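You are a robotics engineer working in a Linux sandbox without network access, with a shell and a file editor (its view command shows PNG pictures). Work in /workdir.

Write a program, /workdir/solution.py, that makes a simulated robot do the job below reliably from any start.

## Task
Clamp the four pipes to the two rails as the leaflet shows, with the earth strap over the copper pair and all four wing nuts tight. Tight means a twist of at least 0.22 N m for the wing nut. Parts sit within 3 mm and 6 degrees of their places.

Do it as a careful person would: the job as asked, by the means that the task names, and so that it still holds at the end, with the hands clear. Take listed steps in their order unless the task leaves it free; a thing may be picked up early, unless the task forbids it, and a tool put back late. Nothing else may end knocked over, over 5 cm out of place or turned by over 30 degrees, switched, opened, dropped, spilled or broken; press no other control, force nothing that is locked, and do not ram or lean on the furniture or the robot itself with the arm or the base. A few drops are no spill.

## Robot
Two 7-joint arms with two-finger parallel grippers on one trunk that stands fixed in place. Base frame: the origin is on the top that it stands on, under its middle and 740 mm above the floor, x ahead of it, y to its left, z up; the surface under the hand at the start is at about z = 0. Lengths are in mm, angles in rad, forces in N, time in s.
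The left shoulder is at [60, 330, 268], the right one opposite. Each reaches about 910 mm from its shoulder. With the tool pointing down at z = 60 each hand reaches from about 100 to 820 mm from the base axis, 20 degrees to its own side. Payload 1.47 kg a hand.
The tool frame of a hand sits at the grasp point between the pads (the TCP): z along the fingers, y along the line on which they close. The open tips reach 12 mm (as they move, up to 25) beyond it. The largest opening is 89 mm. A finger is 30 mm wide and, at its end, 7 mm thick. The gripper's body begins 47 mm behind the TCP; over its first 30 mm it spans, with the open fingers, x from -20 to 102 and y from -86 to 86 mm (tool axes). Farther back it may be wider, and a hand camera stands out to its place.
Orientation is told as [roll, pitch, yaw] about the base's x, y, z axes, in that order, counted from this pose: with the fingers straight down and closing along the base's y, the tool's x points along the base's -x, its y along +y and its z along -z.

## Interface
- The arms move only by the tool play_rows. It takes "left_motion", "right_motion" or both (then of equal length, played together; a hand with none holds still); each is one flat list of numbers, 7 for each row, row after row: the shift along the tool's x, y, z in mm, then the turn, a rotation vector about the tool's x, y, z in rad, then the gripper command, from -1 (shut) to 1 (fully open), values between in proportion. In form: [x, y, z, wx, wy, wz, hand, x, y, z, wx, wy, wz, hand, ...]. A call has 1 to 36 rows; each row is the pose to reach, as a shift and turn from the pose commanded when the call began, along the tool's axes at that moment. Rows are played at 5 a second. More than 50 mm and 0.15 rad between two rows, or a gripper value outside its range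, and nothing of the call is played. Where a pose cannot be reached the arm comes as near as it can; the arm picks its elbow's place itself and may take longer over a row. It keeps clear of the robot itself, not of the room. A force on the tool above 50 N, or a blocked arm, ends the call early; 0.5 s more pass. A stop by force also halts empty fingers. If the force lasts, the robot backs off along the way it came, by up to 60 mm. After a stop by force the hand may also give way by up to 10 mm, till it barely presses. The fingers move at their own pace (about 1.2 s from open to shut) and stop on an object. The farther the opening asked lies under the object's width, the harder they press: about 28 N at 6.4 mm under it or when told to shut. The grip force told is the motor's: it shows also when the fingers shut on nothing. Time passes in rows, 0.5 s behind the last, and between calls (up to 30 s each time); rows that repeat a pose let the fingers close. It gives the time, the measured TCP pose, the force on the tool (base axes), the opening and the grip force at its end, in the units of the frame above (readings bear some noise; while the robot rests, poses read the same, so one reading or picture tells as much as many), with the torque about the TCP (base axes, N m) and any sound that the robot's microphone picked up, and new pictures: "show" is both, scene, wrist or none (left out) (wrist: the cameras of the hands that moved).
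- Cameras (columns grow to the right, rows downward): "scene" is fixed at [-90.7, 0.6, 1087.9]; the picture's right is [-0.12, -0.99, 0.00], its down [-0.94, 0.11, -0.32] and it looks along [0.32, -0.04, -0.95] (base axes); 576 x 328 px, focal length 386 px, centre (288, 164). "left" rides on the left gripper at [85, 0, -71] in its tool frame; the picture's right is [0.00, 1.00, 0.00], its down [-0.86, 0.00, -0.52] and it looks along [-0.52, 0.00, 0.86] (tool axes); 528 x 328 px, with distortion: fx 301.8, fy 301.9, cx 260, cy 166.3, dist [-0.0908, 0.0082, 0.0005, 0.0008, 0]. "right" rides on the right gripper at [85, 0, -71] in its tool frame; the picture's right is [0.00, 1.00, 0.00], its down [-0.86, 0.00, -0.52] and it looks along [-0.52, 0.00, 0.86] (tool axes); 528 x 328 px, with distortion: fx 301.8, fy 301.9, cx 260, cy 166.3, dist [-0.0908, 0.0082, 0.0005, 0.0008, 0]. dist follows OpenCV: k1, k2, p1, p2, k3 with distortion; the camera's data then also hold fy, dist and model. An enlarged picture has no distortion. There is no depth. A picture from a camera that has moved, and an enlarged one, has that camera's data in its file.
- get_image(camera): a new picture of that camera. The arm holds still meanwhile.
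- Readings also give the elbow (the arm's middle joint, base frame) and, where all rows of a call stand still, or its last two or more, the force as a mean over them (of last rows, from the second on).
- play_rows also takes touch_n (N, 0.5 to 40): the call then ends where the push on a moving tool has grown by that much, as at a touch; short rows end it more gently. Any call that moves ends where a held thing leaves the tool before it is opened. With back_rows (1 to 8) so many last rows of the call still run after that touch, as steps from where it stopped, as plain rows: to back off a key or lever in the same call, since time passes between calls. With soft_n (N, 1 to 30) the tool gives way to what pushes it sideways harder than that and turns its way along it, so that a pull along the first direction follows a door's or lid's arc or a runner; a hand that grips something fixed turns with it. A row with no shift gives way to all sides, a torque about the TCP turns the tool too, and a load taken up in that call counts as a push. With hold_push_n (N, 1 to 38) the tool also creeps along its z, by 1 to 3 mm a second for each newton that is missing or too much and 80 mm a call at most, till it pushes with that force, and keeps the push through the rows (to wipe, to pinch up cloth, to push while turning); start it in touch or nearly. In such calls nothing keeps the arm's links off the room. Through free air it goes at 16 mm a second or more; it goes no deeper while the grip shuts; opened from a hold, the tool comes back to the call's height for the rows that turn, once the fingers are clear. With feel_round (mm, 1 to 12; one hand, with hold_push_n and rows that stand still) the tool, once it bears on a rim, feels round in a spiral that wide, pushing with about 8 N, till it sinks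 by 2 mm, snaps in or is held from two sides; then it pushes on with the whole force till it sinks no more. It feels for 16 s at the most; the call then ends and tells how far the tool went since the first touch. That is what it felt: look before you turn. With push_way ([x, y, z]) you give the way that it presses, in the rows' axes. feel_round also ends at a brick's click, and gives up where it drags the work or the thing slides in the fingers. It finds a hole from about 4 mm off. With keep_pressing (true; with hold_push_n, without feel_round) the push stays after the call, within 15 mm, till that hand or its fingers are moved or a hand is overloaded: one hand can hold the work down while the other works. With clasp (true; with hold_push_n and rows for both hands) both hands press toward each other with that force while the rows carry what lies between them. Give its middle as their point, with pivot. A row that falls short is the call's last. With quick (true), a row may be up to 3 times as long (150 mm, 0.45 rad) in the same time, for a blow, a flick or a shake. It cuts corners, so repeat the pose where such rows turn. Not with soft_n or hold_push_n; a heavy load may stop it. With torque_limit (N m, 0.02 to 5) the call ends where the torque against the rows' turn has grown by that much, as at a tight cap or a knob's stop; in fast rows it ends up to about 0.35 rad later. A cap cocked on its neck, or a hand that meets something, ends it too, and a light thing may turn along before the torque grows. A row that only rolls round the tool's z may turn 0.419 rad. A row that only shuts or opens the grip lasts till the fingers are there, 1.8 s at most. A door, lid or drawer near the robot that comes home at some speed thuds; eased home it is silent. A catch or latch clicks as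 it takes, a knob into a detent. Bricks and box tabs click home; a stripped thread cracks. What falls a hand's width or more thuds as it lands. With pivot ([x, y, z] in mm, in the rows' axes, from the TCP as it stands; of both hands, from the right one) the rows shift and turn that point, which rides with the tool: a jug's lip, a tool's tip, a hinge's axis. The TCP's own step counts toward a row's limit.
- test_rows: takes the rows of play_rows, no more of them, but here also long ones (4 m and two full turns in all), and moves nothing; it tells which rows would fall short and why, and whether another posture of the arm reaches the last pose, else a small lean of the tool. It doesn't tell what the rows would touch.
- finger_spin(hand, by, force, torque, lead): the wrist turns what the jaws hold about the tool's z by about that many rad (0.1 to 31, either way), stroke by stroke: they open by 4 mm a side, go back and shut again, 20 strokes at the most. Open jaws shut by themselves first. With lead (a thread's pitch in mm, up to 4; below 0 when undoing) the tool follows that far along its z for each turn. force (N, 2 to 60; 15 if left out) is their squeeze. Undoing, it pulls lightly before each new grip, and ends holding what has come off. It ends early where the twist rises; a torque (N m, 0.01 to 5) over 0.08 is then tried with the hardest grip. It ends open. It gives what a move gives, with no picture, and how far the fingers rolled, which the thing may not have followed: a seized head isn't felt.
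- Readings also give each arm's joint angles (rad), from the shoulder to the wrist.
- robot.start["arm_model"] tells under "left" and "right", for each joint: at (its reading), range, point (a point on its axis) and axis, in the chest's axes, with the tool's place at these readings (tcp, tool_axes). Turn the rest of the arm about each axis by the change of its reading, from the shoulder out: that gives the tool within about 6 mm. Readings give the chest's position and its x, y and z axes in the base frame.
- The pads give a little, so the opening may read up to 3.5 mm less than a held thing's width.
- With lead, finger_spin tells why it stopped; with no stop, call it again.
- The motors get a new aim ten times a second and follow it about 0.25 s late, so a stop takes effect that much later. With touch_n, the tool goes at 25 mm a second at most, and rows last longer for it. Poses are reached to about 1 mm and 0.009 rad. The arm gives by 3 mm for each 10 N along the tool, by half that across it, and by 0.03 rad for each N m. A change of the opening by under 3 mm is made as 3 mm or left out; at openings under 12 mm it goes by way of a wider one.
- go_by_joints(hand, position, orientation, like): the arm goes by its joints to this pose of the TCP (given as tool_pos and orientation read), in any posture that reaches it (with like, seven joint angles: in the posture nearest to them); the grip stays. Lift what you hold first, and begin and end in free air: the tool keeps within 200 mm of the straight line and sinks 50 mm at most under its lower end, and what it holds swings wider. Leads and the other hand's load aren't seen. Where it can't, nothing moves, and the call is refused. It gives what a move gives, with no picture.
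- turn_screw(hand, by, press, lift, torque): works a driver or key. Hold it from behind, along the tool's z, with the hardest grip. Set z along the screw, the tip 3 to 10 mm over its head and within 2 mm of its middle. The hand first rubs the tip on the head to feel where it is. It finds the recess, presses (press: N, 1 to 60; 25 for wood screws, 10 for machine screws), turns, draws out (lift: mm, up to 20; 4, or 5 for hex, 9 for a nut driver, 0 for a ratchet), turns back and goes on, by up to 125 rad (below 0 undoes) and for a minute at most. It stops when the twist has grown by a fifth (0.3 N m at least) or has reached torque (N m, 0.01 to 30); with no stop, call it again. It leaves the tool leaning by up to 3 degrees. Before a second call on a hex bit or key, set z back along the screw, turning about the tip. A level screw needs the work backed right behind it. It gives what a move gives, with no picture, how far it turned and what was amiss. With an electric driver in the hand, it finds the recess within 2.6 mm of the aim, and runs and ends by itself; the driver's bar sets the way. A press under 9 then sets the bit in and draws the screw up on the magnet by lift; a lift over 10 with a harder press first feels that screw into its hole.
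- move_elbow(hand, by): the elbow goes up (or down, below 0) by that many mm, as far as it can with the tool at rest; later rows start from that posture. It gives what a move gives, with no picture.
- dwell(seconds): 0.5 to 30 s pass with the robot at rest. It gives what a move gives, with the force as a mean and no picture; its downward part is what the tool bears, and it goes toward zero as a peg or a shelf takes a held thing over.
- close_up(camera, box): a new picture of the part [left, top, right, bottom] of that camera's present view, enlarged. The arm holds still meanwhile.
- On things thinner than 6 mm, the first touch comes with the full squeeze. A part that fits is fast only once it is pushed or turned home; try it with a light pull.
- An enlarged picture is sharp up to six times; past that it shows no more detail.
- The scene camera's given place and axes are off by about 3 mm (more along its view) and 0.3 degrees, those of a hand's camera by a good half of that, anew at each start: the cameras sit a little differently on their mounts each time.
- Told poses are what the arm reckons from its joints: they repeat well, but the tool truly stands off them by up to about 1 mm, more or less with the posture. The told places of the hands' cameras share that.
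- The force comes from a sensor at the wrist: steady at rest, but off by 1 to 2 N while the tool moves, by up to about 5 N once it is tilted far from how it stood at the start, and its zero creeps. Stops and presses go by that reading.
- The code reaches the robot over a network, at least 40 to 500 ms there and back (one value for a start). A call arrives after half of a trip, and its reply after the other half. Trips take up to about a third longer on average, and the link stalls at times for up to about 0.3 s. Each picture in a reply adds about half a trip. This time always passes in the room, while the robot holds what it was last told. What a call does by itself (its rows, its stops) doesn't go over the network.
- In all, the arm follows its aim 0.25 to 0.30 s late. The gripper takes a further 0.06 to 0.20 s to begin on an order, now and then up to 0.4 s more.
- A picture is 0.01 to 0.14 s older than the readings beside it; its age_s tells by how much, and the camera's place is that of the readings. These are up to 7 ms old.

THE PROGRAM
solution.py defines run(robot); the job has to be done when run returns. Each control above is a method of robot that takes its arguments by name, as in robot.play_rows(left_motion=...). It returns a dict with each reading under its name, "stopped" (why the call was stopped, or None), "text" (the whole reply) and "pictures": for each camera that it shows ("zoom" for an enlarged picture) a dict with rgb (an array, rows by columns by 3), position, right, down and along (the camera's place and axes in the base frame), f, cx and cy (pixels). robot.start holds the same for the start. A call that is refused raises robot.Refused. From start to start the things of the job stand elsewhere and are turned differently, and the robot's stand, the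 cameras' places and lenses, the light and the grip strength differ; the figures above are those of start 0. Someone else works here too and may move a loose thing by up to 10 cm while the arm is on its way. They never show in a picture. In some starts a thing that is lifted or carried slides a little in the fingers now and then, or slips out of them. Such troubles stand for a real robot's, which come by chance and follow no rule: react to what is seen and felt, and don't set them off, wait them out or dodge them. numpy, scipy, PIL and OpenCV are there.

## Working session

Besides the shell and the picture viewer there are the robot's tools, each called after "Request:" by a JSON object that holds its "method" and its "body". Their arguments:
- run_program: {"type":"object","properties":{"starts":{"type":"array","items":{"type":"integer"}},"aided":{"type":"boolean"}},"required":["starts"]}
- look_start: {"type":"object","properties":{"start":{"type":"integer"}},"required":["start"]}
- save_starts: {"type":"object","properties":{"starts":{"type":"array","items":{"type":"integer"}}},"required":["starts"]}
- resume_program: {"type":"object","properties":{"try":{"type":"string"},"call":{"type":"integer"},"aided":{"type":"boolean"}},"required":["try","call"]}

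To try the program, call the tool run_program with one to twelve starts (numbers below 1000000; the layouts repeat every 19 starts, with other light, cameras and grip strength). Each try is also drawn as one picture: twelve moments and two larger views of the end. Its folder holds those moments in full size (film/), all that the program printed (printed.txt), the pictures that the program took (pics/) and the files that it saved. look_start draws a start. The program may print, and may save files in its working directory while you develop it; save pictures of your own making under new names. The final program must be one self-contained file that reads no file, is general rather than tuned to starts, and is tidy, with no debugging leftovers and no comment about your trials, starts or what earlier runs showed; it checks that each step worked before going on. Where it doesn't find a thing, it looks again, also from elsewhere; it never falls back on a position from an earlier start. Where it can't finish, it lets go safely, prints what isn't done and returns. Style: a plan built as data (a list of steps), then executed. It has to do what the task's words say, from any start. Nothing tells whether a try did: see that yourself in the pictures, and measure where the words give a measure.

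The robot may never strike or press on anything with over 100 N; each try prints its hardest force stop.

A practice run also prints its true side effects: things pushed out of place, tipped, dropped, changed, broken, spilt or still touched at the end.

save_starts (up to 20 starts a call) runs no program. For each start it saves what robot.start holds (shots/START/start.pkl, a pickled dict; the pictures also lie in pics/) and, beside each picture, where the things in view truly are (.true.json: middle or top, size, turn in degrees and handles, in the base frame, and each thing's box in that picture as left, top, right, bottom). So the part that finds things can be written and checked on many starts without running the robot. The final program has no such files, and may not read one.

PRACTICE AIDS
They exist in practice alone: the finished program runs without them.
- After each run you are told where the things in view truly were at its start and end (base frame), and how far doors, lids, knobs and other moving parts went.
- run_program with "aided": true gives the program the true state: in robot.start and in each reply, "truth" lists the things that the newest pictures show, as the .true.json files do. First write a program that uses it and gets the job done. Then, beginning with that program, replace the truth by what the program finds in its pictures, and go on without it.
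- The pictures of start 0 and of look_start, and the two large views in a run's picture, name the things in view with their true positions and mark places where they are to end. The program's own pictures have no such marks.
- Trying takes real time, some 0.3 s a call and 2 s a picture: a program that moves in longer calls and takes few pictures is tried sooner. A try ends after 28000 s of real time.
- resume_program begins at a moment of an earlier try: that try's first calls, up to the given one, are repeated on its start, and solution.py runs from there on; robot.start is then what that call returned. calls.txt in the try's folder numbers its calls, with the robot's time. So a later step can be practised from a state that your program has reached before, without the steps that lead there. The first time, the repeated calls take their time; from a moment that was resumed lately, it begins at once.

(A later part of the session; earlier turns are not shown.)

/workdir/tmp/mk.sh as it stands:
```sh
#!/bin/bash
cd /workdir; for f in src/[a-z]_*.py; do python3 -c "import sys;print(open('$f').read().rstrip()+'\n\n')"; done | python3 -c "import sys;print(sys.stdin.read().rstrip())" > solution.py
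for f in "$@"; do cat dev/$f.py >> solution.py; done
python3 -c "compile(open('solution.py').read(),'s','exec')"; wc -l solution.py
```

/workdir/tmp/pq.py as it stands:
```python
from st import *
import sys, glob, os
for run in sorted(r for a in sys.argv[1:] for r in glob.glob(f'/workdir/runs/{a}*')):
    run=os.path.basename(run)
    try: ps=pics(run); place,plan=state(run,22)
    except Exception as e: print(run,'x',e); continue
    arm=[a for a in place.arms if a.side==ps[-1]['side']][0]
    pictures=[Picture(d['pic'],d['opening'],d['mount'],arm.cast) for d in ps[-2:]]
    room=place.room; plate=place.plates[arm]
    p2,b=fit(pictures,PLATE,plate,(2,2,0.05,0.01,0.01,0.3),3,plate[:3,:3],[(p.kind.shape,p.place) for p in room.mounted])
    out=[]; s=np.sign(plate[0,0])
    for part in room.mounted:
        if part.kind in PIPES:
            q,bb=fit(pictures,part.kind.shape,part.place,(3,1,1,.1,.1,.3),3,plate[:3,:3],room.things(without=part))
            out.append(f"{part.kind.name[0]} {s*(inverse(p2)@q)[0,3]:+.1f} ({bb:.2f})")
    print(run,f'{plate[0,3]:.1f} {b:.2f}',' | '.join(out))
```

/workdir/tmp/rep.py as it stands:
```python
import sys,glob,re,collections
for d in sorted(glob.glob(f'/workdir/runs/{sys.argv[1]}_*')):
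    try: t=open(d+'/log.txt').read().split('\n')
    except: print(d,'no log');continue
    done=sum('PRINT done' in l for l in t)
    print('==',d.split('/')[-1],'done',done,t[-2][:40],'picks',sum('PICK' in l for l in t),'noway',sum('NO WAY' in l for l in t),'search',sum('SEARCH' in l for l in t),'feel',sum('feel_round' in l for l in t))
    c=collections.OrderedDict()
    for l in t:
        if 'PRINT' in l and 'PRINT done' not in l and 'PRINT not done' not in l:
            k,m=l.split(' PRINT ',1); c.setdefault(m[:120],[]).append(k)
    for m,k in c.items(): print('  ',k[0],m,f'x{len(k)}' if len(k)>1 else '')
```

Request:
{"method": "run_program", "body": {"starts": [272,273,274,275,276,277,278,279,280,281]}}

```text
start 272: the program ran to its end; ended at 2206 s after 1237 calls; force stops 0; side effects: none; picture: runs/079_start272/film.png
truly, at the start (base frame, mm): small clamp saddle middle [363.0, -620.0, 11.0], turned 82.0 degrees; small clamp top middle [242.0, -729.0, 11.0], turned -28.0 degrees; hot copper pipe middle [290.0, -47.0, 17.0], turned -90.0 degrees; small clamp saddle middle [389.0, -518.0, 11.0], turned 96.0 degrees; small clamp top middle [62.0, -457.0, 11.0], turned 32.0 degrees; cold copper pipe middle [290.0, 3.0, 17.0], turned -90.0 degrees; large clamp saddle middle [41.0, -680.0, 14.0], turned -102.0 degrees; large clamp top middle [213.0, -565.0, 13.0], turned -123.0 degrees; waste pipe middle [290.0, 58.0, 22.0], turned -90.0 degrees; large clamp saddle middle [485.0, -520.0, 14.0], turned -168.0 degrees; large clamp top middle [487.0, -668.0, 13.0], turned 62.0 degrees; waste pipe middle [290.0, 119.0, 22.0], turned -90.0 degrees; earth strap middle [160.0, -255.0, 10.0], turned 92.0 degrees; wing nut middle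 [154.0, -144.0, 7.0], turned -10.0 degrees; wing nut middle [405.0, -253.0, 6.0], turned 178.0 degrees; wing nut middle [136.0, -16.0, 7.0], turned 125.0 degrees
truly, at the end (base frame, mm): small clamp saddle middle [356.0, -198.0, 32.0], turned -90.0 degrees; small clamp top middle [225.0, -198.0, 53.0], turned 90.0 degrees; hot copper pipe middle [291.0, -177.0, 43.0], turned -90.0 degrees; small clamp saddle middle [226.0, -198.0, 32.0], turned -90.0 degrees; small clamp top middle [356.0, -197.0, 54.0], turned -90.0 degrees; cold copper pipe middle [291.0, -219.0, 43.0], turned -90.0 degrees; large clamp saddle middle [226.0, -316.0, 35.0], turned -90.0 degrees; large clamp top middle [354.0, -316.0, 61.0], turned 90.0 degrees; waste pipe middle [291.0, -342.0, 48.0], turned -90.0 degrees; large clamp saddle middle [355.0, -316.0, 35.0], turned -90.0 degrees; large clamp top middle [226.0, -316.0, 61.0], turned 90.0 degrees; waste pipe middle [291.0, -290.0, 48.0], turned -90.0 degrees; earth strap middle [291.0, -199.0, 74.0], turned 180.0 degrees; wing nut middle [355.0, -198.0, 77.0], turned 121.0 degrees; wing nut middle [225.0, -316.0, 84.0], turned 83.0 degrees; wing nut middle [355.0, -316.0, 84.0], turned 64.0 degrees
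end 2205.6 1140

start 273: the program ran to its end; ended at 1496 s after 892 calls; force stops 0; side effects: none; picture: runs/079_start273/film.png
truly, at the start (base frame, mm): small clamp saddle middle [112.0, -30.0, 11.0], turned 10.0 degrees; small clamp top middle [395.0, -168.0, 11.0], turned 168.0 degrees; hot copper pipe middle [340.0, 303.0, 17.0], turned -90.0 degrees; small clamp saddle middle [523.0, -280.0, 11.0], turned -125.0 degrees; small clamp top middle [440.0, -98.0, 11.0], turned -151.0 degrees; cold copper pipe middle [340.0, 353.0, 17.0], turned -90.0 degrees; large clamp top middle [297.0, -244.0, 13.0], turned 99.0 degrees; waste pipe middle [340.0, 408.0, 22.0], turned -90.0 degrees; large clamp saddle middle [149.0, -141.0, 14.0], turned 99.0 degrees; large clamp top middle [404.0, -266.0, 13.0], turned 23.0 degrees; waste pipe middle [340.0, 469.0, 22.0], turned -90.0 degrees; earth strap middle [171.0, 489.0, 10.0], turned 73.0 degrees; wing nut middle [166.0, 364.0, 7.0], turned 126.0 degrees; wing nut middle [290.0, -111.0, 7.0], turned 130.0 degrees; wing nut middle [129.0, 39.0, 7.0], turned 33.0 degrees; wing nut middle [195.0, 185.0, 7.0], turned 63.0 degrees
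truly, at the end (base frame, mm): small clamp saddle middle [275.0, 152.0, 32.0], turned 90.0 degrees; small clamp top middle [275.0, 152.0, 54.0], turned -90.0 degrees; hot copper pipe middle [341.0, 173.0, 43.0], turned -90.0 degrees; small clamp saddle middle [405.0, 152.0, 32.0], turned 90.0 degrees; small clamp top middle [406.0, 153.0, 53.0], turned 90.0 degrees; cold copper pipe middle [341.0, 131.0, 43.0], turned -90.0 degrees; large clamp saddle middle [406.0, 34.0, 35.0], turned -90.0 degrees; large clamp top middle [275.0, 34.0, 61.0], turned 90.0 degrees; waste pipe middle [341.0, 8.0, 48.0], turned -90.0 degrees; large clamp saddle middle [275.0, 34.0, 35.0], turned 90.0 degrees; large clamp top middle [405.0, 34.0, 61.0], turned 90.0 degrees; waste pipe middle [341.0, 60.0, 48.0], turned -90.0 degrees; earth strap middle [340.0, 152.0, 74.0], turned 0.0 degrees; wing nut middle [405.0, 34.0, 84.0], turned -146.0 degrees; wing nut middle [405.0, 152.0, 77.0], turned -150.0 degrees; wing nut middle [275.0, 34.0, 84.0], turned 70.0 degrees
end 1495.8 891

start 274: the program ran to its end; ended at 1514 s after 898 calls; force stops 0; side effects: none; picture: runs/079_start274/film.png
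truly, at the start (base frame, mm): small clamp top middle [281.0, -536.0, 11.0], turned 137.0 degrees; hot copper pipe middle [340.0, 103.0, 17.0], turned -90.0 degrees; small clamp saddle middle [421.0, -578.0, 11.0], turned 156.0 degrees; small clamp top middle [450.0, -301.0, 11.0], turned -29.0 degrees; cold copper pipe middle [340.0, 153.0, 17.0], turned -90.0 degrees; large clamp saddle middle [219.0, -391.0, 14.0], turned 154.0 degrees; large clamp top middle [327.0, -359.0, 13.0], turned -75.0 degrees; waste pipe middle [340.0, 208.0, 22.0], turned -90.0 degrees; large clamp saddle middle [582.0, -450.0, 14.0], turned 40.0 degrees; large clamp top middle [415.0, -409.0, 13.0], turned -99.0 degrees; waste pipe middle [340.0, 269.0, 22.0], turned -90.0 degrees; earth strap middle [124.0, 112.0, 10.0], turned 136.0 degrees; wing nut middle [42.0, -230.0, 7.0], turned -128.0 degrees; wing nut middle [153.0, -74.0, 7.0], turned -42.0 degrees; wing nut middle [86.0, -76.0, 7.0], turned -148.0 degrees; wing nut middle [93.0, -442.0, 7.0], turned -33.0 degrees
truly, at the end (base frame, mm): small clamp saddle middle [276.0, -47.0, 32.0], turned -90.0 degrees; small clamp top middle [274.0, -47.0, 54.0], turned -90.0 degrees; hot copper pipe middle [340.0, -26.0, 43.0], turned -90.0 degrees; small clamp saddle middle [405.0, -47.0, 32.0], turned -90.0 degrees; small clamp top middle [404.0, -47.0, 53.0], turned 90.0 degrees; cold copper pipe middle [340.0, -68.0, 43.0], turned -90.0 degrees; large clamp saddle middle [405.0, -165.0, 35.0], turned -90.0 degrees; large clamp top middle [275.0, -165.0, 61.0], turned 90.0 degrees; waste pipe middle [341.0, -191.0, 48.0], turned -90.0 degrees; large clamp saddle middle [275.0, -165.0, 35.0], turned 90.0 degrees; large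 clamp top middle [405.0, -165.0, 61.0], turned 90.0 degrees; waste pipe middle [340.0, -139.0, 48.0], turned -90.0 degrees; earth strap middle [341.0, -47.0, 74.0], turned 0.0 degrees; wing nut middle [405.0, -166.0, 84.0], turned 75.0 degrees; wing nut middle [275.0, -48.0, 77.0], turned -59.0 degrees; wing nut middle [405.0, -48.0, 77.0], turned -135.0 degrees
end 1513.8 887

start 275: the program ran to its end; ended at 1466 s after 899 calls; force stops 0; side effects: none; picture: runs/079_start275/film.png
truly, at the start (base frame, mm): small clamp saddle middle [180.0, 115.0, 11.0], turned 111.0 degrees; small clamp top middle [222.0, -105.0, 11.0], turned -35.0 degrees; hot copper pipe middle [340.0, 403.0, 17.0], turned -90.0 degrees; small clamp saddle middle [111.0, 103.0, 11.0], turned -77.0 degrees; small clamp top middle [104.0, -141.0, 11.0], turned -32.0 degrees; cold copper pipe middle [340.0, 453.0, 17.0], turned -90.0 degrees; large clamp top middle [354.0, -140.0, 13.0], turned -79.0 degrees; waste pipe middle [340.0, 508.0, 22.0], turned -90.0 degrees; large clamp saddle middle [204.0, -288.0, 14.0], turned 175.0 degrees; large clamp top middle [495.0, -170.0, 13.0], turned 11.0 degrees; waste pipe middle [340.0, 569.0, 22.0], turned -90.0 degrees; wing nut middle [476.0, 219.0, 7.0], turned -172.0 degrees; wing nut middle [421.0, -97.0, 7.0], turned -130.0 degrees; leaflet middle [614.0, 103.0, 133.0], turned -91.0 degrees
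truly, at the end (base frame, mm): small clamp saddle middle [405.0, 252.0, 32.0], turned 90.0 degrees; small clamp top middle [406.0, 252.0, 54.0], turned -90.0 degrees; hot copper pipe middle [340.0, 274.0, 43.0], turned -90.0 degrees; small clamp saddle middle [275.0, 253.0, 32.0], turned -90.0 degrees; small clamp top middle [275.0, 253.0, 54.0], turned -90.0 degrees; cold copper pipe middle [340.0, 232.0, 43.0], turned -90.0 degrees; large clamp saddle middle [275.0, 134.0, 35.0], turned 90.0 degrees; large clamp top middle [276.0, 134.0, 61.0], turned -90.0 degrees; waste pipe middle [341.0, 160.0, 48.0], turned -90.0 degrees; large clamp saddle middle [405.0, 135.0, 35.0], turned 90.0 degrees; large clamp top middle [405.0, 134.0, 61.0], turned 90.0 degrees; waste pipe middle [340.0, 108.0, 48.0], turned -90.0 degrees; earth strap middle [341.0, 253.0, 74.0], turned -180.0 degrees; wing nut middle [405.0, 252.0, 77.0], turned 136.0 degrees; wing nut middle [275.0, 252.0, 77.0], turned -48.0 degrees; wing nut middle [275.0, 134.0, 84.0], turned 81.0 degrees
end 1466.3 882

start 276: the program ran to its end; ended at 1695 s after 899 calls; force stops 0; side effects: none; picture: runs/079_start276/film.png
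truly, at the start (base frame, mm): small clamp saddle middle [424.0, -291.0, 11.0], turned 22.0 degrees; small clamp top middle [324.0, -285.0, 11.0], turned -54.0 degrees; hot copper pipe middle [340.0, 153.0, 17.0], turned -90.0 degrees; small clamp saddle middle [165.0, -157.0, 11.0], turned -90.0 degrees; small clamp top middle [310.0, -393.0, 11.0], turned -138.0 degrees; cold copper pipe middle [340.0, 203.0, 17.0], turned -90.0 degrees; large clamp saddle middle [264.0, -515.0, 14.0], turned 126.0 degrees; large clamp top middle [540.0, -326.0, 13.0], turned -127.0 degrees; waste pipe middle [340.0, 258.0, 22.0], turned -90.0 degrees; large clamp saddle middle [207.0, -379.0, 14.0], turned -131.0 degrees; large clamp top middle [410.0, -420.0, 13.0], turned -86.0 degrees; waste pipe middle [340.0, 319.0, 22.0], turned -90.0 degrees; earth strap middle [135.0, 210.0, 10.0], turned -105.0 degrees; wing nut middle [488.0, 11.0, 7.0], turned 100.0 degrees; wing nut middle [460.0, -89.0, 7.0], turned 76.0 degrees; leaflet middle [648.0, -43.0, 133.0], turned -85.0 degrees
truly, at the end (base frame, mm): small clamp saddle middle [405.0, 1.0, 32.0], turned 90.0 degrees; small clamp top middle [274.0, 1.0, 53.0], turned 90.0 degrees; hot copper pipe middle [341.0, 22.0, 43.0], turned -90.0 degrees; small clamp saddle middle [276.0, 1.0, 32.0], turned -90.0 degrees; small clamp top middle [405.0, 1.0, 54.0], turned -90.0 degrees; cold copper pipe middle [341.0, -20.0, 43.0], turned -90.0 degrees; large clamp saddle middle [276.0, -116.0, 35.0], turned -90.0 degrees; large clamp top middle [405.0, -116.0, 61.0], turned -90.0 degrees; waste pipe middle [341.0, -90.0, 48.0], turned -90.0 degrees; large clamp saddle middle [406.0, -116.0, 35.0], turned 90.0 degrees; large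 clamp top middle [276.0, -117.0, 61.0], turned 90.0 degrees; waste pipe middle [340.0, -142.0, 48.0], turned -90.0 degrees; earth strap middle [339.0, 2.0, 74.0], turned -179.0 degrees; wing nut middle [275.0, 2.0, 77.0], turned -1.0 degrees; wing nut middle [405.0, -116.0, 84.0], turned 76.0 degrees; wing nut middle [275.0, -116.0, 84.0], turned 84.0 degrees
end 1694.7 883

start 277: the program ran to its end; ended at 1676 s after 914 calls; force stops 0; side effects: none; picture: runs/079_start277/film.png
truly, at the start (base frame, mm): small clamp saddle middle [46.0, 151.0, 11.0], turned 160.0 degrees; small clamp top middle [216.0, -287.0, 11.0], turned 44.0 degrees; hot copper pipe middle [340.0, 403.0, 17.0], turned -90.0 degrees; small clamp saddle middle [308.0, 5.0, 11.0], turned -33.0 degrees; small clamp top middle [413.0, -72.0, 11.0], turned -53.0 degrees; cold copper pipe middle [340.0, 453.0, 17.0], turned -90.0 degrees; large clamp saddle middle [120.0, -75.0, 14.0], turned 45.0 degrees; large clamp top middle [378.0, -174.0, 13.0], turned -41.0 degrees; waste pipe middle [340.0, 508.0, 22.0], turned -90.0 degrees; large clamp saddle middle [219.0, -116.0, 14.0], turned -62.0 degrees; large clamp top middle [495.0, -97.0, 13.0], turned -104.0 degrees; waste pipe middle [340.0, 569.0, 22.0], turned -90.0 degrees; earth strap middle [201.0, 350.0, 10.0], turned 86.0 degrees; wing nut middle [468.0, 338.0, 7.0], turned 95.0 degrees; wing nut middle [480.0, 108.0, 7.0], turned 112.0 degrees; wing nut middle [143.0, 127.0, 7.0], turned 95.0 degrees
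truly, at the end (base frame, mm): small clamp saddle middle [405.0, 253.0, 32.0], turned 90.0 degrees; small clamp top middle [405.0, 253.0, 53.0], turned 90.0 degrees; hot copper pipe middle [340.0, 273.0, 43.0], turned -90.0 degrees; small clamp saddle middle [275.0, 252.0, 32.0], turned -90.0 degrees; small clamp top middle [276.0, 252.0, 54.0], turned -89.0 degrees; cold copper pipe middle [341.0, 231.0, 43.0], turned -90.0 degrees; large clamp saddle middle [405.0, 135.0, 35.0], turned 90.0 degrees; large clamp top middle [275.0, 134.0, 61.0], turned 90.0 degrees; waste pipe middle [340.0, 160.0, 48.0], turned -90.0 degrees; large clamp saddle middle [275.0, 134.0, 35.0], turned -90.0 degrees; large clamp top middle [405.0, 135.0, 61.0], turned -90.0 degrees; waste pipe middle [341.0, 108.0, 48.0], turned -90.0 degrees; earth strap middle [341.0, 253.0, 74.0], turned 0.0 degrees; wing nut middle [405.0, 134.0, 84.0], turned -149.0 degrees; wing nut middle [275.0, 252.0, 77.0], turned 144.0 degrees; wing nut middle [405.0, 252.0, 77.0], turned -147.0 degrees
end 1675.9 911

start 278: the program ran to its end; ended at 1510 s after 884 calls; force stops 0; side effects: none; picture: runs/079_start278/film.png
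truly, at the start (base frame, mm): small clamp saddle middle [440.0, -332.0, 11.0], turned -50.0 degrees; small clamp top middle [299.0, -592.0, 11.0], turned -13.0 degrees; hot copper pipe middle [340.0, 103.0, 17.0], turned -90.0 degrees; small clamp saddle middle [318.0, -321.0, 11.0], turned -72.0 degrees; small clamp top middle [465.0, -187.0, 11.0], turned 104.0 degrees; cold copper pipe middle [340.0, 153.0, 17.0], turned -90.0 degrees; large clamp saddle middle [252.0, -359.0, 14.0], turned -89.0 degrees; large clamp top middle [115.0, -436.0, 13.0], turned 31.0 degrees; waste pipe middle [340.0, 208.0, 22.0], turned -90.0 degrees; large clamp saddle middle [253.0, -458.0, 14.0], turned -26.0 degrees; large clamp top middle [565.0, -404.0, 13.0], turned 79.0 degrees; earth strap middle [82.0, 180.0, 10.0], turned -18.0 degrees; leaflet middle [608.0, -18.0, 133.0], turned -92.0 degrees; lock bolt middle [278.0, -814.0, 32.0], turned -90.0 degrees; lock bolt middle [212.0, -814.0, 32.0], turned -90.0 degrees; rail plug middle [390.0, -837.0, 23.0], turned -90.0 degrees
truly, at the end (base frame, mm): small clamp saddle middle [275.0, -47.0, 32.0], turned 90.0 degrees; small clamp top middle [406.0, -48.0, 54.0], turned 90.0 degrees; hot copper pipe middle [341.0, -26.0, 43.0], turned -90.0 degrees; small clamp saddle middle [405.0, -47.0, 32.0], turned 90.0 degrees; small clamp top middle [275.0, -47.0, 54.0], turned -90.0 degrees; cold copper pipe middle [341.0, -68.0, 43.0], turned -90.0 degrees; large clamp saddle middle [405.0, -166.0, 35.0], turned -90.0 degrees; large clamp top middle [405.0, -166.0, 61.0], turned 90.0 degrees; waste pipe middle [340.0, -192.0, 48.0], turned -90.0 degrees; large clamp saddle middle [275.0, -166.0, 35.0], turned 90.0 degrees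; large clamp top middle [275.0, -166.0, 61.0], turned 90.0 degrees; waste pipe middle [340.0, -140.0, 48.0], turned -90.0 degrees; earth strap middle [341.0, -48.0, 74.0], turned 180.0 degrees; wing nut middle [405.0, -48.0, 77.0], turned -25.0 degrees; wing nut middle [275.0, -48.0, 77.0], turned -55.0 degrees; wing nut middle [275.0, -166.0, 84.0], turned -93.0 degrees
end 1509.6 884

start 279: the program ran to its end; ended at 1656 s after 942 calls; force stops 0; side effects: none; picture: runs/079_start279/film.png
truly, at the start (base frame, mm): small clamp saddle middle [54.0, 153.0, 11.0], turned 65.0 degrees; small clamp top middle [142.0, -213.0, 11.0], turned 125.0 degrees; hot copper pipe middle [340.0, 403.0, 17.0], turned -90.0 degrees; small clamp saddle middle [181.0, 208.0, 11.0], turned -59.0 degrees; small clamp top middle [400.0, -53.0, 11.0], turned 59.0 degrees; cold copper pipe middle [340.0, 453.0, 17.0], turned -90.0 degrees; large clamp saddle middle [239.0, 40.0, 14.0], turned 137.0 degrees; large clamp top middle [472.0, -258.0, 13.0], turned 116.0 degrees; waste pipe middle [340.0, 508.0, 22.0], turned -90.0 degrees; large clamp saddle middle [69.0, -106.0, 14.0], turned 92.0 degrees; large clamp top middle [358.0, -183.0, 13.0], turned -52.0 degrees; waste pipe middle [340.0, 569.0, 22.0], turned -90.0 degrees; wing nut middle [176.0, 301.0, 7.0], turned -62.0 degrees; wing nut middle [464.0, 315.0, 7.0], turned -40.0 degrees; wing nut middle [297.0, -71.0, 7.0], turned 72.0 degrees; wing nut middle [459.0, 33.0, 7.0], turned 141.0 degrees
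truly, at the end (base frame, mm): small clamp saddle middle [405.0, 251.0, 32.0], turned -90.0 degrees; small clamp top middle [405.0, 251.0, 54.0], turned 90.0 degrees; hot copper pipe middle [339.0, 272.0, 43.0], turned -90.0 degrees; small clamp saddle middle [274.0, 251.0, 32.0], turned 90.0 degrees; small clamp top middle [275.0, 251.0, 53.0], turned 90.0 degrees; cold copper pipe middle [341.0, 230.0, 43.0], turned -90.0 degrees; large clamp saddle middle [406.0, 135.0, 35.0], turned 90.0 degrees; large clamp top middle [405.0, 135.0, 61.0], turned -90.0 degrees; waste pipe middle [341.0, 108.0, 48.0], turned -90.0 degrees; large clamp saddle middle [275.0, 134.0, 35.0], turned 90.0 degrees; large clamp top middle [275.0, 134.0, 61.0], turned 90.0 degrees; waste pipe middle [341.0, 160.0, 48.0], turned -90.0 degrees; earth strap middle [340.0, 251.0, 74.0], turned -180.0 degrees; wing nut middle [405.0, 134.0, 84.0], turned -103.0 degrees; wing nut middle [405.0, 252.0, 77.0], turned 106.0 degrees; wing nut middle [275.0, 134.0, 84.0], turned 88.0 degrees
end 1656.2 925

start 280: the program ran to its end; ended at 1507 s after 875 calls; force stops 0; side effects: none; picture: runs/079_start280/film.png
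truly, at the start (base frame, mm): small clamp saddle middle [204.0, -448.0, 11.0], turned 99.0 degrees; hot copper pipe middle [340.0, 3.0, 17.0], turned -90.0 degrees; small clamp saddle middle [377.0, -429.0, 11.0], turned -3.0 degrees; small clamp top middle [476.0, -558.0, 11.0], turned 96.0 degrees; cold copper pipe middle [340.0, 53.0, 17.0], turned -90.0 degrees; large clamp saddle middle [186.0, -558.0, 14.0], turned -50.0 degrees; large clamp top middle [368.0, -510.0, 13.0], turned -53.0 degrees; waste pipe middle [340.0, 108.0, 22.0], turned -90.0 degrees; large clamp saddle middle [249.0, -690.0, 14.0], turned -144.0 degrees; large clamp top middle [424.0, -658.0, 13.0], turned -39.0 degrees; waste pipe middle [340.0, 169.0, 22.0], turned -90.0 degrees; earth strap middle [13.0, -132.0, 10.0], turned -57.0 degrees; wing nut middle [110.0, -179.0, 7.0], turned -23.0 degrees; wing nut middle [200.0, -38.0, 7.0], turned -27.0 degrees; wing nut middle [454.0, -160.0, 7.0], turned -32.0 degrees; wing nut middle [470.0, -383.0, 7.0], turned 149.0 degrees
truly, at the end (base frame, mm): small clamp saddle middle [405.0, -147.0, 32.0], turned -90.0 degrees; small clamp top middle [276.0, -147.0, 54.0], turned -90.0 degrees; hot copper pipe middle [341.0, -126.0, 43.0], turned -90.0 degrees; small clamp saddle middle [275.0, -147.0, 32.0], turned 90.0 degrees; small clamp top middle [404.0, -147.0, 53.0], turned -90.0 degrees; cold copper pipe middle [341.0, -168.0, 43.0], turned -90.0 degrees; large clamp saddle middle [405.0, -265.0, 35.0], turned 90.0 degrees; large clamp top middle [406.0, -266.0, 61.0], turned 90.0 degrees; waste pipe middle [341.0, -239.0, 48.0], turned -90.0 degrees; large clamp saddle middle [275.0, -265.0, 35.0], turned 90.0 degrees;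 large clamp top middle [275.0, -266.0, 61.0], turned 90.0 degrees; waste pipe middle [341.0, -291.0, 48.0], turned -90.0 degrees; earth strap middle [341.0, -147.0, 74.0], turned 0.0 degrees; wing nut middle [405.0, -266.0, 84.0], turned 78.0 degrees; wing nut middle [275.0, -266.0, 84.0], turned -94.0 degrees; wing nut middle [275.0, -148.0, 77.0], turned 134.0 degrees
end 1506.5 875

start 281: the program ran to its end; ended at 1892 s after 989 calls; force stops 0; side effects: none; picture: runs/079_start281/film.png
truly, at the start (base frame, mm): small clamp saddle middle [172.0, -565.0, 11.0], turned -75.0 degrees; small clamp top middle [575.0, -762.0, 11.0], turned -63.0 degrees; hot copper pipe middle [340.0, -197.0, 17.0], turned -90.0 degrees; small clamp saddle middle [293.0, -674.0, 11.0], turned 134.0 degrees; small clamp top middle [456.0, -611.0, 11.0], turned -94.0 degrees; cold copper pipe middle [340.0, -147.0, 17.0], turned -90.0 degrees; large clamp saddle middle [53.0, -579.0, 14.0], turned 72.0 degrees; large clamp top middle [112.0, -740.0, 13.0], turned 100.0 degrees; waste pipe middle [340.0, -92.0, 22.0], turned -90.0 degrees; large clamp saddle middle [203.0, -727.0, 14.0], turned -104.0 degrees; large clamp top middle [393.0, -755.0, 13.0], turned 123.0 degrees; waste pipe middle [340.0, -31.0, 22.0], turned -90.0 degrees; earth strap middle [114.0, -96.0, 10.0], turned 87.0 degrees; wing nut middle [150.0, -381.0, 7.0], turned 9.0 degrees; wing nut middle [204.0, -295.0, 7.0], turned -124.0 degrees; wing nut middle [233.0, -389.0, 7.0], turned 22.0 degrees
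truly, at the end (base frame, mm): small clamp saddle middle [406.0, -347.0, 32.0], turned -90.0 degrees; small clamp top middle [406.0, -347.0, 53.0], turned -90.0 degrees; hot copper pipe middle [341.0, -326.0, 43.0], turned -90.0 degrees; small clamp saddle middle [276.0, -347.0, 32.0], turned 90.0 degrees; small clamp top middle [276.0, -348.0, 54.0], turned -90.0 degrees; cold copper pipe middle [341.0, -368.0, 43.0], turned -90.0 degrees; large clamp saddle middle [405.0, -465.0, 35.0], turned 90.0 degrees; large clamp top middle [276.0, -465.0, 61.0], turned 90.0 degrees; waste pipe middle [342.0, -439.0, 48.0], turned -90.0 degrees; large clamp saddle middle [276.0, -465.0, 35.0], turned -90.0 degrees; large clamp top middle [406.0, -465.0, 61.0], turned 90.0 degrees; waste pipe middle [340.0, -491.0, 48.0], turned -90.0 degrees; earth strap middle [341.0, -347.0, 74.0], turned 1.0 degrees; wing nut middle [275.0, -466.0, 84.0], turned 89.0 degrees; wing nut middle [405.0, -466.0, 84.0], turned 47.0 degrees; wing nut middle [405.0, -348.0, 77.0], turned -147.0 degrees
end 1891.9 989
```

```bash
cd /workdir; python3 tmp/rep.py 079 | cut -c1-200
```

```text
== 079_start272 done 23 [2206|1140] END cpu 113.355510599 rss 24 picks 26 noway 4 search 1 feel 0
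   [850|474] small top on the far rail: the small top slipped out of the fingers 
== 079_start273 done 23 [1496|891] END cpu 116.257790538 rss 243 picks 23 noway 0 search 2 feel 1
   [504|384] large top on the near rail: the large top slipped out of the fingers 
   [1297|806] wing nut on the far large top: the wing nut slipped out of the fingers 
== 079_start274 done 23 [1514|887] END cpu 117.225148956 rss 236 picks 21 noway 0 search 1 feel 0
== 079_start275 done 23 [1466|882] END cpu 100.598510908 rss 240 picks 22 noway 1 search 0 feel 3
== 079_start276 done 23 [1695|883] END cpu 90.224825367 rss 238 picks 21 noway 1 search 0 feel 1
== 079_start277 done 23 [1676|911] END cpu 96.733748299 rss 240 picks 22 noway 0 search 1 feel 2
   [545|362] small top on the far rail: the fingers shut on 0 mm instead of 30 mm 
   [554|365] small top on the far rail: the small top isn't where it was seen 
== 079_start278 done 23 [1510|884] END cpu 104.940466982 rss 244 picks 24 noway 0 search 1 feel 0
   [162|107] small saddle on the far rail: the fingers shut on 0 mm instead of 30 mm 
   [168|110] small saddle on the far rail: the small saddle isn't where it was seen 
== 079_start279 done 23 [1656|925] END cpu 108.749979299 rss 241 picks 22 noway 0 search 2 feel 0
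== 079_start280 done 23 [1506|875] END cpu 105.324241836 rss 240 picks 22 noway 0 search 1 feel 2
== 079_start281 done 23 [1892|989] END cpu 135.063539832 rss 244 picks 26 noway 0 search 3 feel 2
   [824|508] large top on the far rail: the large top slipped out of the fingers 
   [1419|802] wing nut on the near large top: the wing nut slipped out of the fingers 
```

```bash
cd /workdir; cd tmp; python3 pp.py 078 079 2>&1 | sed 's/ sad [^ ]*//g; s/ ([0-9.]*)//g' ; python3 pq.py 078 079 2>&1 | sed 's/ ([0-9.]*)//g'
```

```text
078_start261 340.5 h +0.8 rel +0.8 | c +0.6 rel +0.9 | w +0.3 rel +0.2 | w +2.7 rel +2.2 | w +0.2 rel -0.3
078_start263 339.4 h +0.8 rel +1.1 | c +1.6 rel +0.8 | c -0.4 rel -0.2 | w +1.5 rel +0.9 | w +0.0 rel -0.6 | w +0.7 rel +0.1
078_start264 340.9 h +0.2 rel +0.5 | c +0.5 rel +0.8 | w +0.5 rel +0.8 | w +0.2 rel +0.2
078_start265 340.5 h +0.9 rel +0.7 | c +0.7 rel +0.6 | w +0.5 rel +0.7 | w +0.9 rel +0.6
078_start266 340.0 h +0.6 rel +0.3 | c +0.2 rel +0.1 | w +0.3 rel +0.4 | w -0.0 rel -0.1
078_start267 339.2 h +0.8 rel +1.3 | c +0.6 rel +1.2 | w +0.4 rel +0.8 | w +0.6 rel +1.0
078_start268 340.1 h +0.3 rel +0.2 | c +0.7 rel +0.5 | w +0.4 rel +0.7 | w +1.3 rel +1.3 | w -0.1 rel +0.2
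078_start269 340.8 h +0.2 rel +0.8 | c +1.3 rel +1.8 | c -0.0 rel +0.5 | w +0.2 rel +0.4 | w +0.5 rel +0.7
078_start270 340.7 h +0.1 rel +0.1 | c +0.6 rel +0.8 | w -0.3 rel +0.1 | w -0.8 rel +0.3
078_start271 339.7 h +0.6 rel +1.0 | c +1.0 rel +1.1 | w +0.5 rel +0.6 | w +0.5 rel +0.5
079_start272 290.6 h +0.1 rel +0.5 | c +1.0 rel +1.2 | w +0.5 rel +0.6 | w +1.0 rel +0.8
079_start273 340.3 h +0.8 rel +0.7 | c +0.8 rel +0.9 | w +1.0 rel +1.2 | w +0.9 rel +1.4
079_start274 339.6 h +0.7 rel +0.1 | c +0.4 rel +0.2 | w -0.5 rel -0.2 | w +0.6 rel +0.6
079_start275 340.6 h +0.4 rel +0.1 | c +1.0 rel +0.7 | w +0.9 rel +0.9 | w +0.3 rel +0.4
079_start276 340.5 h -0.8 rel +0.5 | c +0.8 rel +1.1 | w +1.0 rel +1.0 | w +0.2 rel +0.3
079_start277 341.5 h -0.1 rel +0.1 | c +0.5 rel +0.7 | w +0.2 rel +0.3 | w -0.1 rel +0.2
079_start278 339.9 h +0.4 rel +0.7 | c +0.7 rel +0.6 | w -0.0 rel -0.0 | w +0.3 rel -0.0
079_start279 340.7 h +1.3 rel +1.3 | h -0.5 rel -0.5 | c +1.1 rel +1.0 | w +0.6 rel +0.4 | w +1.0 rel +1.1
079_start280 340.9 h +0.8 rel +1.3 | c +0.1 rel +0.5 | w +0.5 rel +0.8 | w +1.0 rel +0.8
079_start281 340.8 h +0.9 rel +1.4 | c +0.6 rel +0.8 | w +1.1 rel +1.3 | w -0.6 rel -0.5
078_start261 340.5 0.86 h +1.0 | c +1.2 | w +0.1 | w -0.2
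078_start263 339.4 0.88 h +1.1 | c -0.2 | w -0.4 | w +0.3
078_start264 340.9 0.87 h +0.0 | c +0.6 | w +0.7 | w +0.3
078_start265 340.5 0.89 h +0.5 | c +0.7 | w +0.5 | w +0.6
078_start266 340.0 0.87 h -0.6 | c -0.3 | w +0.1 | w -0.3
078_start267 339.2 0.90 h +1.2 | c +1.0 | w +0.8 | w +0.7
078_start268 340.1 0.88 h -0.5 | c -0.0 | w +0.7 | w +0.0
078_start269 340.8 0.90 h +0.7 | c +0.0 | w +0.2 | w +0.3
078_start270 340.7 0.88 h -0.3 | c +0.2 | w +0.2 | w +0.2
078_start271 339.4 0.87 h +0.7 | c +0.9 | w +0.4 | w +0.6
079_start272 290.6 0.86 h +0.5 | c +1.1 | w +0.7 | w +0.7
079_start273 339.0 0.87 h +0.7 | c +0.6 | w +1.1 | w +1.1
079_start274 339.6 0.88 h -0.1 | c -0.1 | w -0.2 | w +0.7
079_start275 340.6 0.89 h -0.2 | c +0.4 | w +0.7 | w +0.4
079_start276 340.5 0.89 h +0.4 | c +1.1 | w +0.9 | w +0.2
079_start277 341.5 0.91 h -0.1 | c +0.5 | w +0.2 | w +0.1
079_start278 339.9 0.86 h +0.7 | c +0.5 | w +0.1 | w +0.0
079_start279 340.7 0.86 h -1.0 | c +0.6 | w +0.4 | w +0.7
079_start280 340.9 0.85 h +1.0 | c +0.4 | w +0.8 | w +0.7
079_start281 340.8 0.86 h +0.9 | c +0.7 | w +1.3 | w -0.7
```

```bash
cd /workdir; tmp/mk.sh; grep -n "open(\|import \|print(" solution.py; tail -15 solution.py
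```

```text
2562 solution.py
5:from collections import Counter
6:from contextlib import suppress
7:from dataclasses import dataclass, replace
8:from functools import lru_cache
9:from itertools import product
11:import cv2
12:import numpy as np
13:from scipy.optimize import least_squares
14:from scipy.spatial.transform import Rotation
2544:            print(f'{step.name}: {trouble}')
2557:            print('done:', plan.pop(0).name)
2559:        print(f'stopped: {trouble}')
2560:        print('not done:', '; '.join(step.name for step in plan))


def run(robot):
    plan = make_plan()
    place = Workplace(robot, [step.kind for step in plan if step.fetch])
    try:
        place.survey()
        while plan:
            carry_out(place, plan[0])
            print('done:', plan.pop(0).name)
    except Exception as trouble:
        print(f'stopped: {trouble}')
        print('not done:', '; '.join(step.name for step in plan))
    for arm in place.arms:
        place.withdraw(arm)
```

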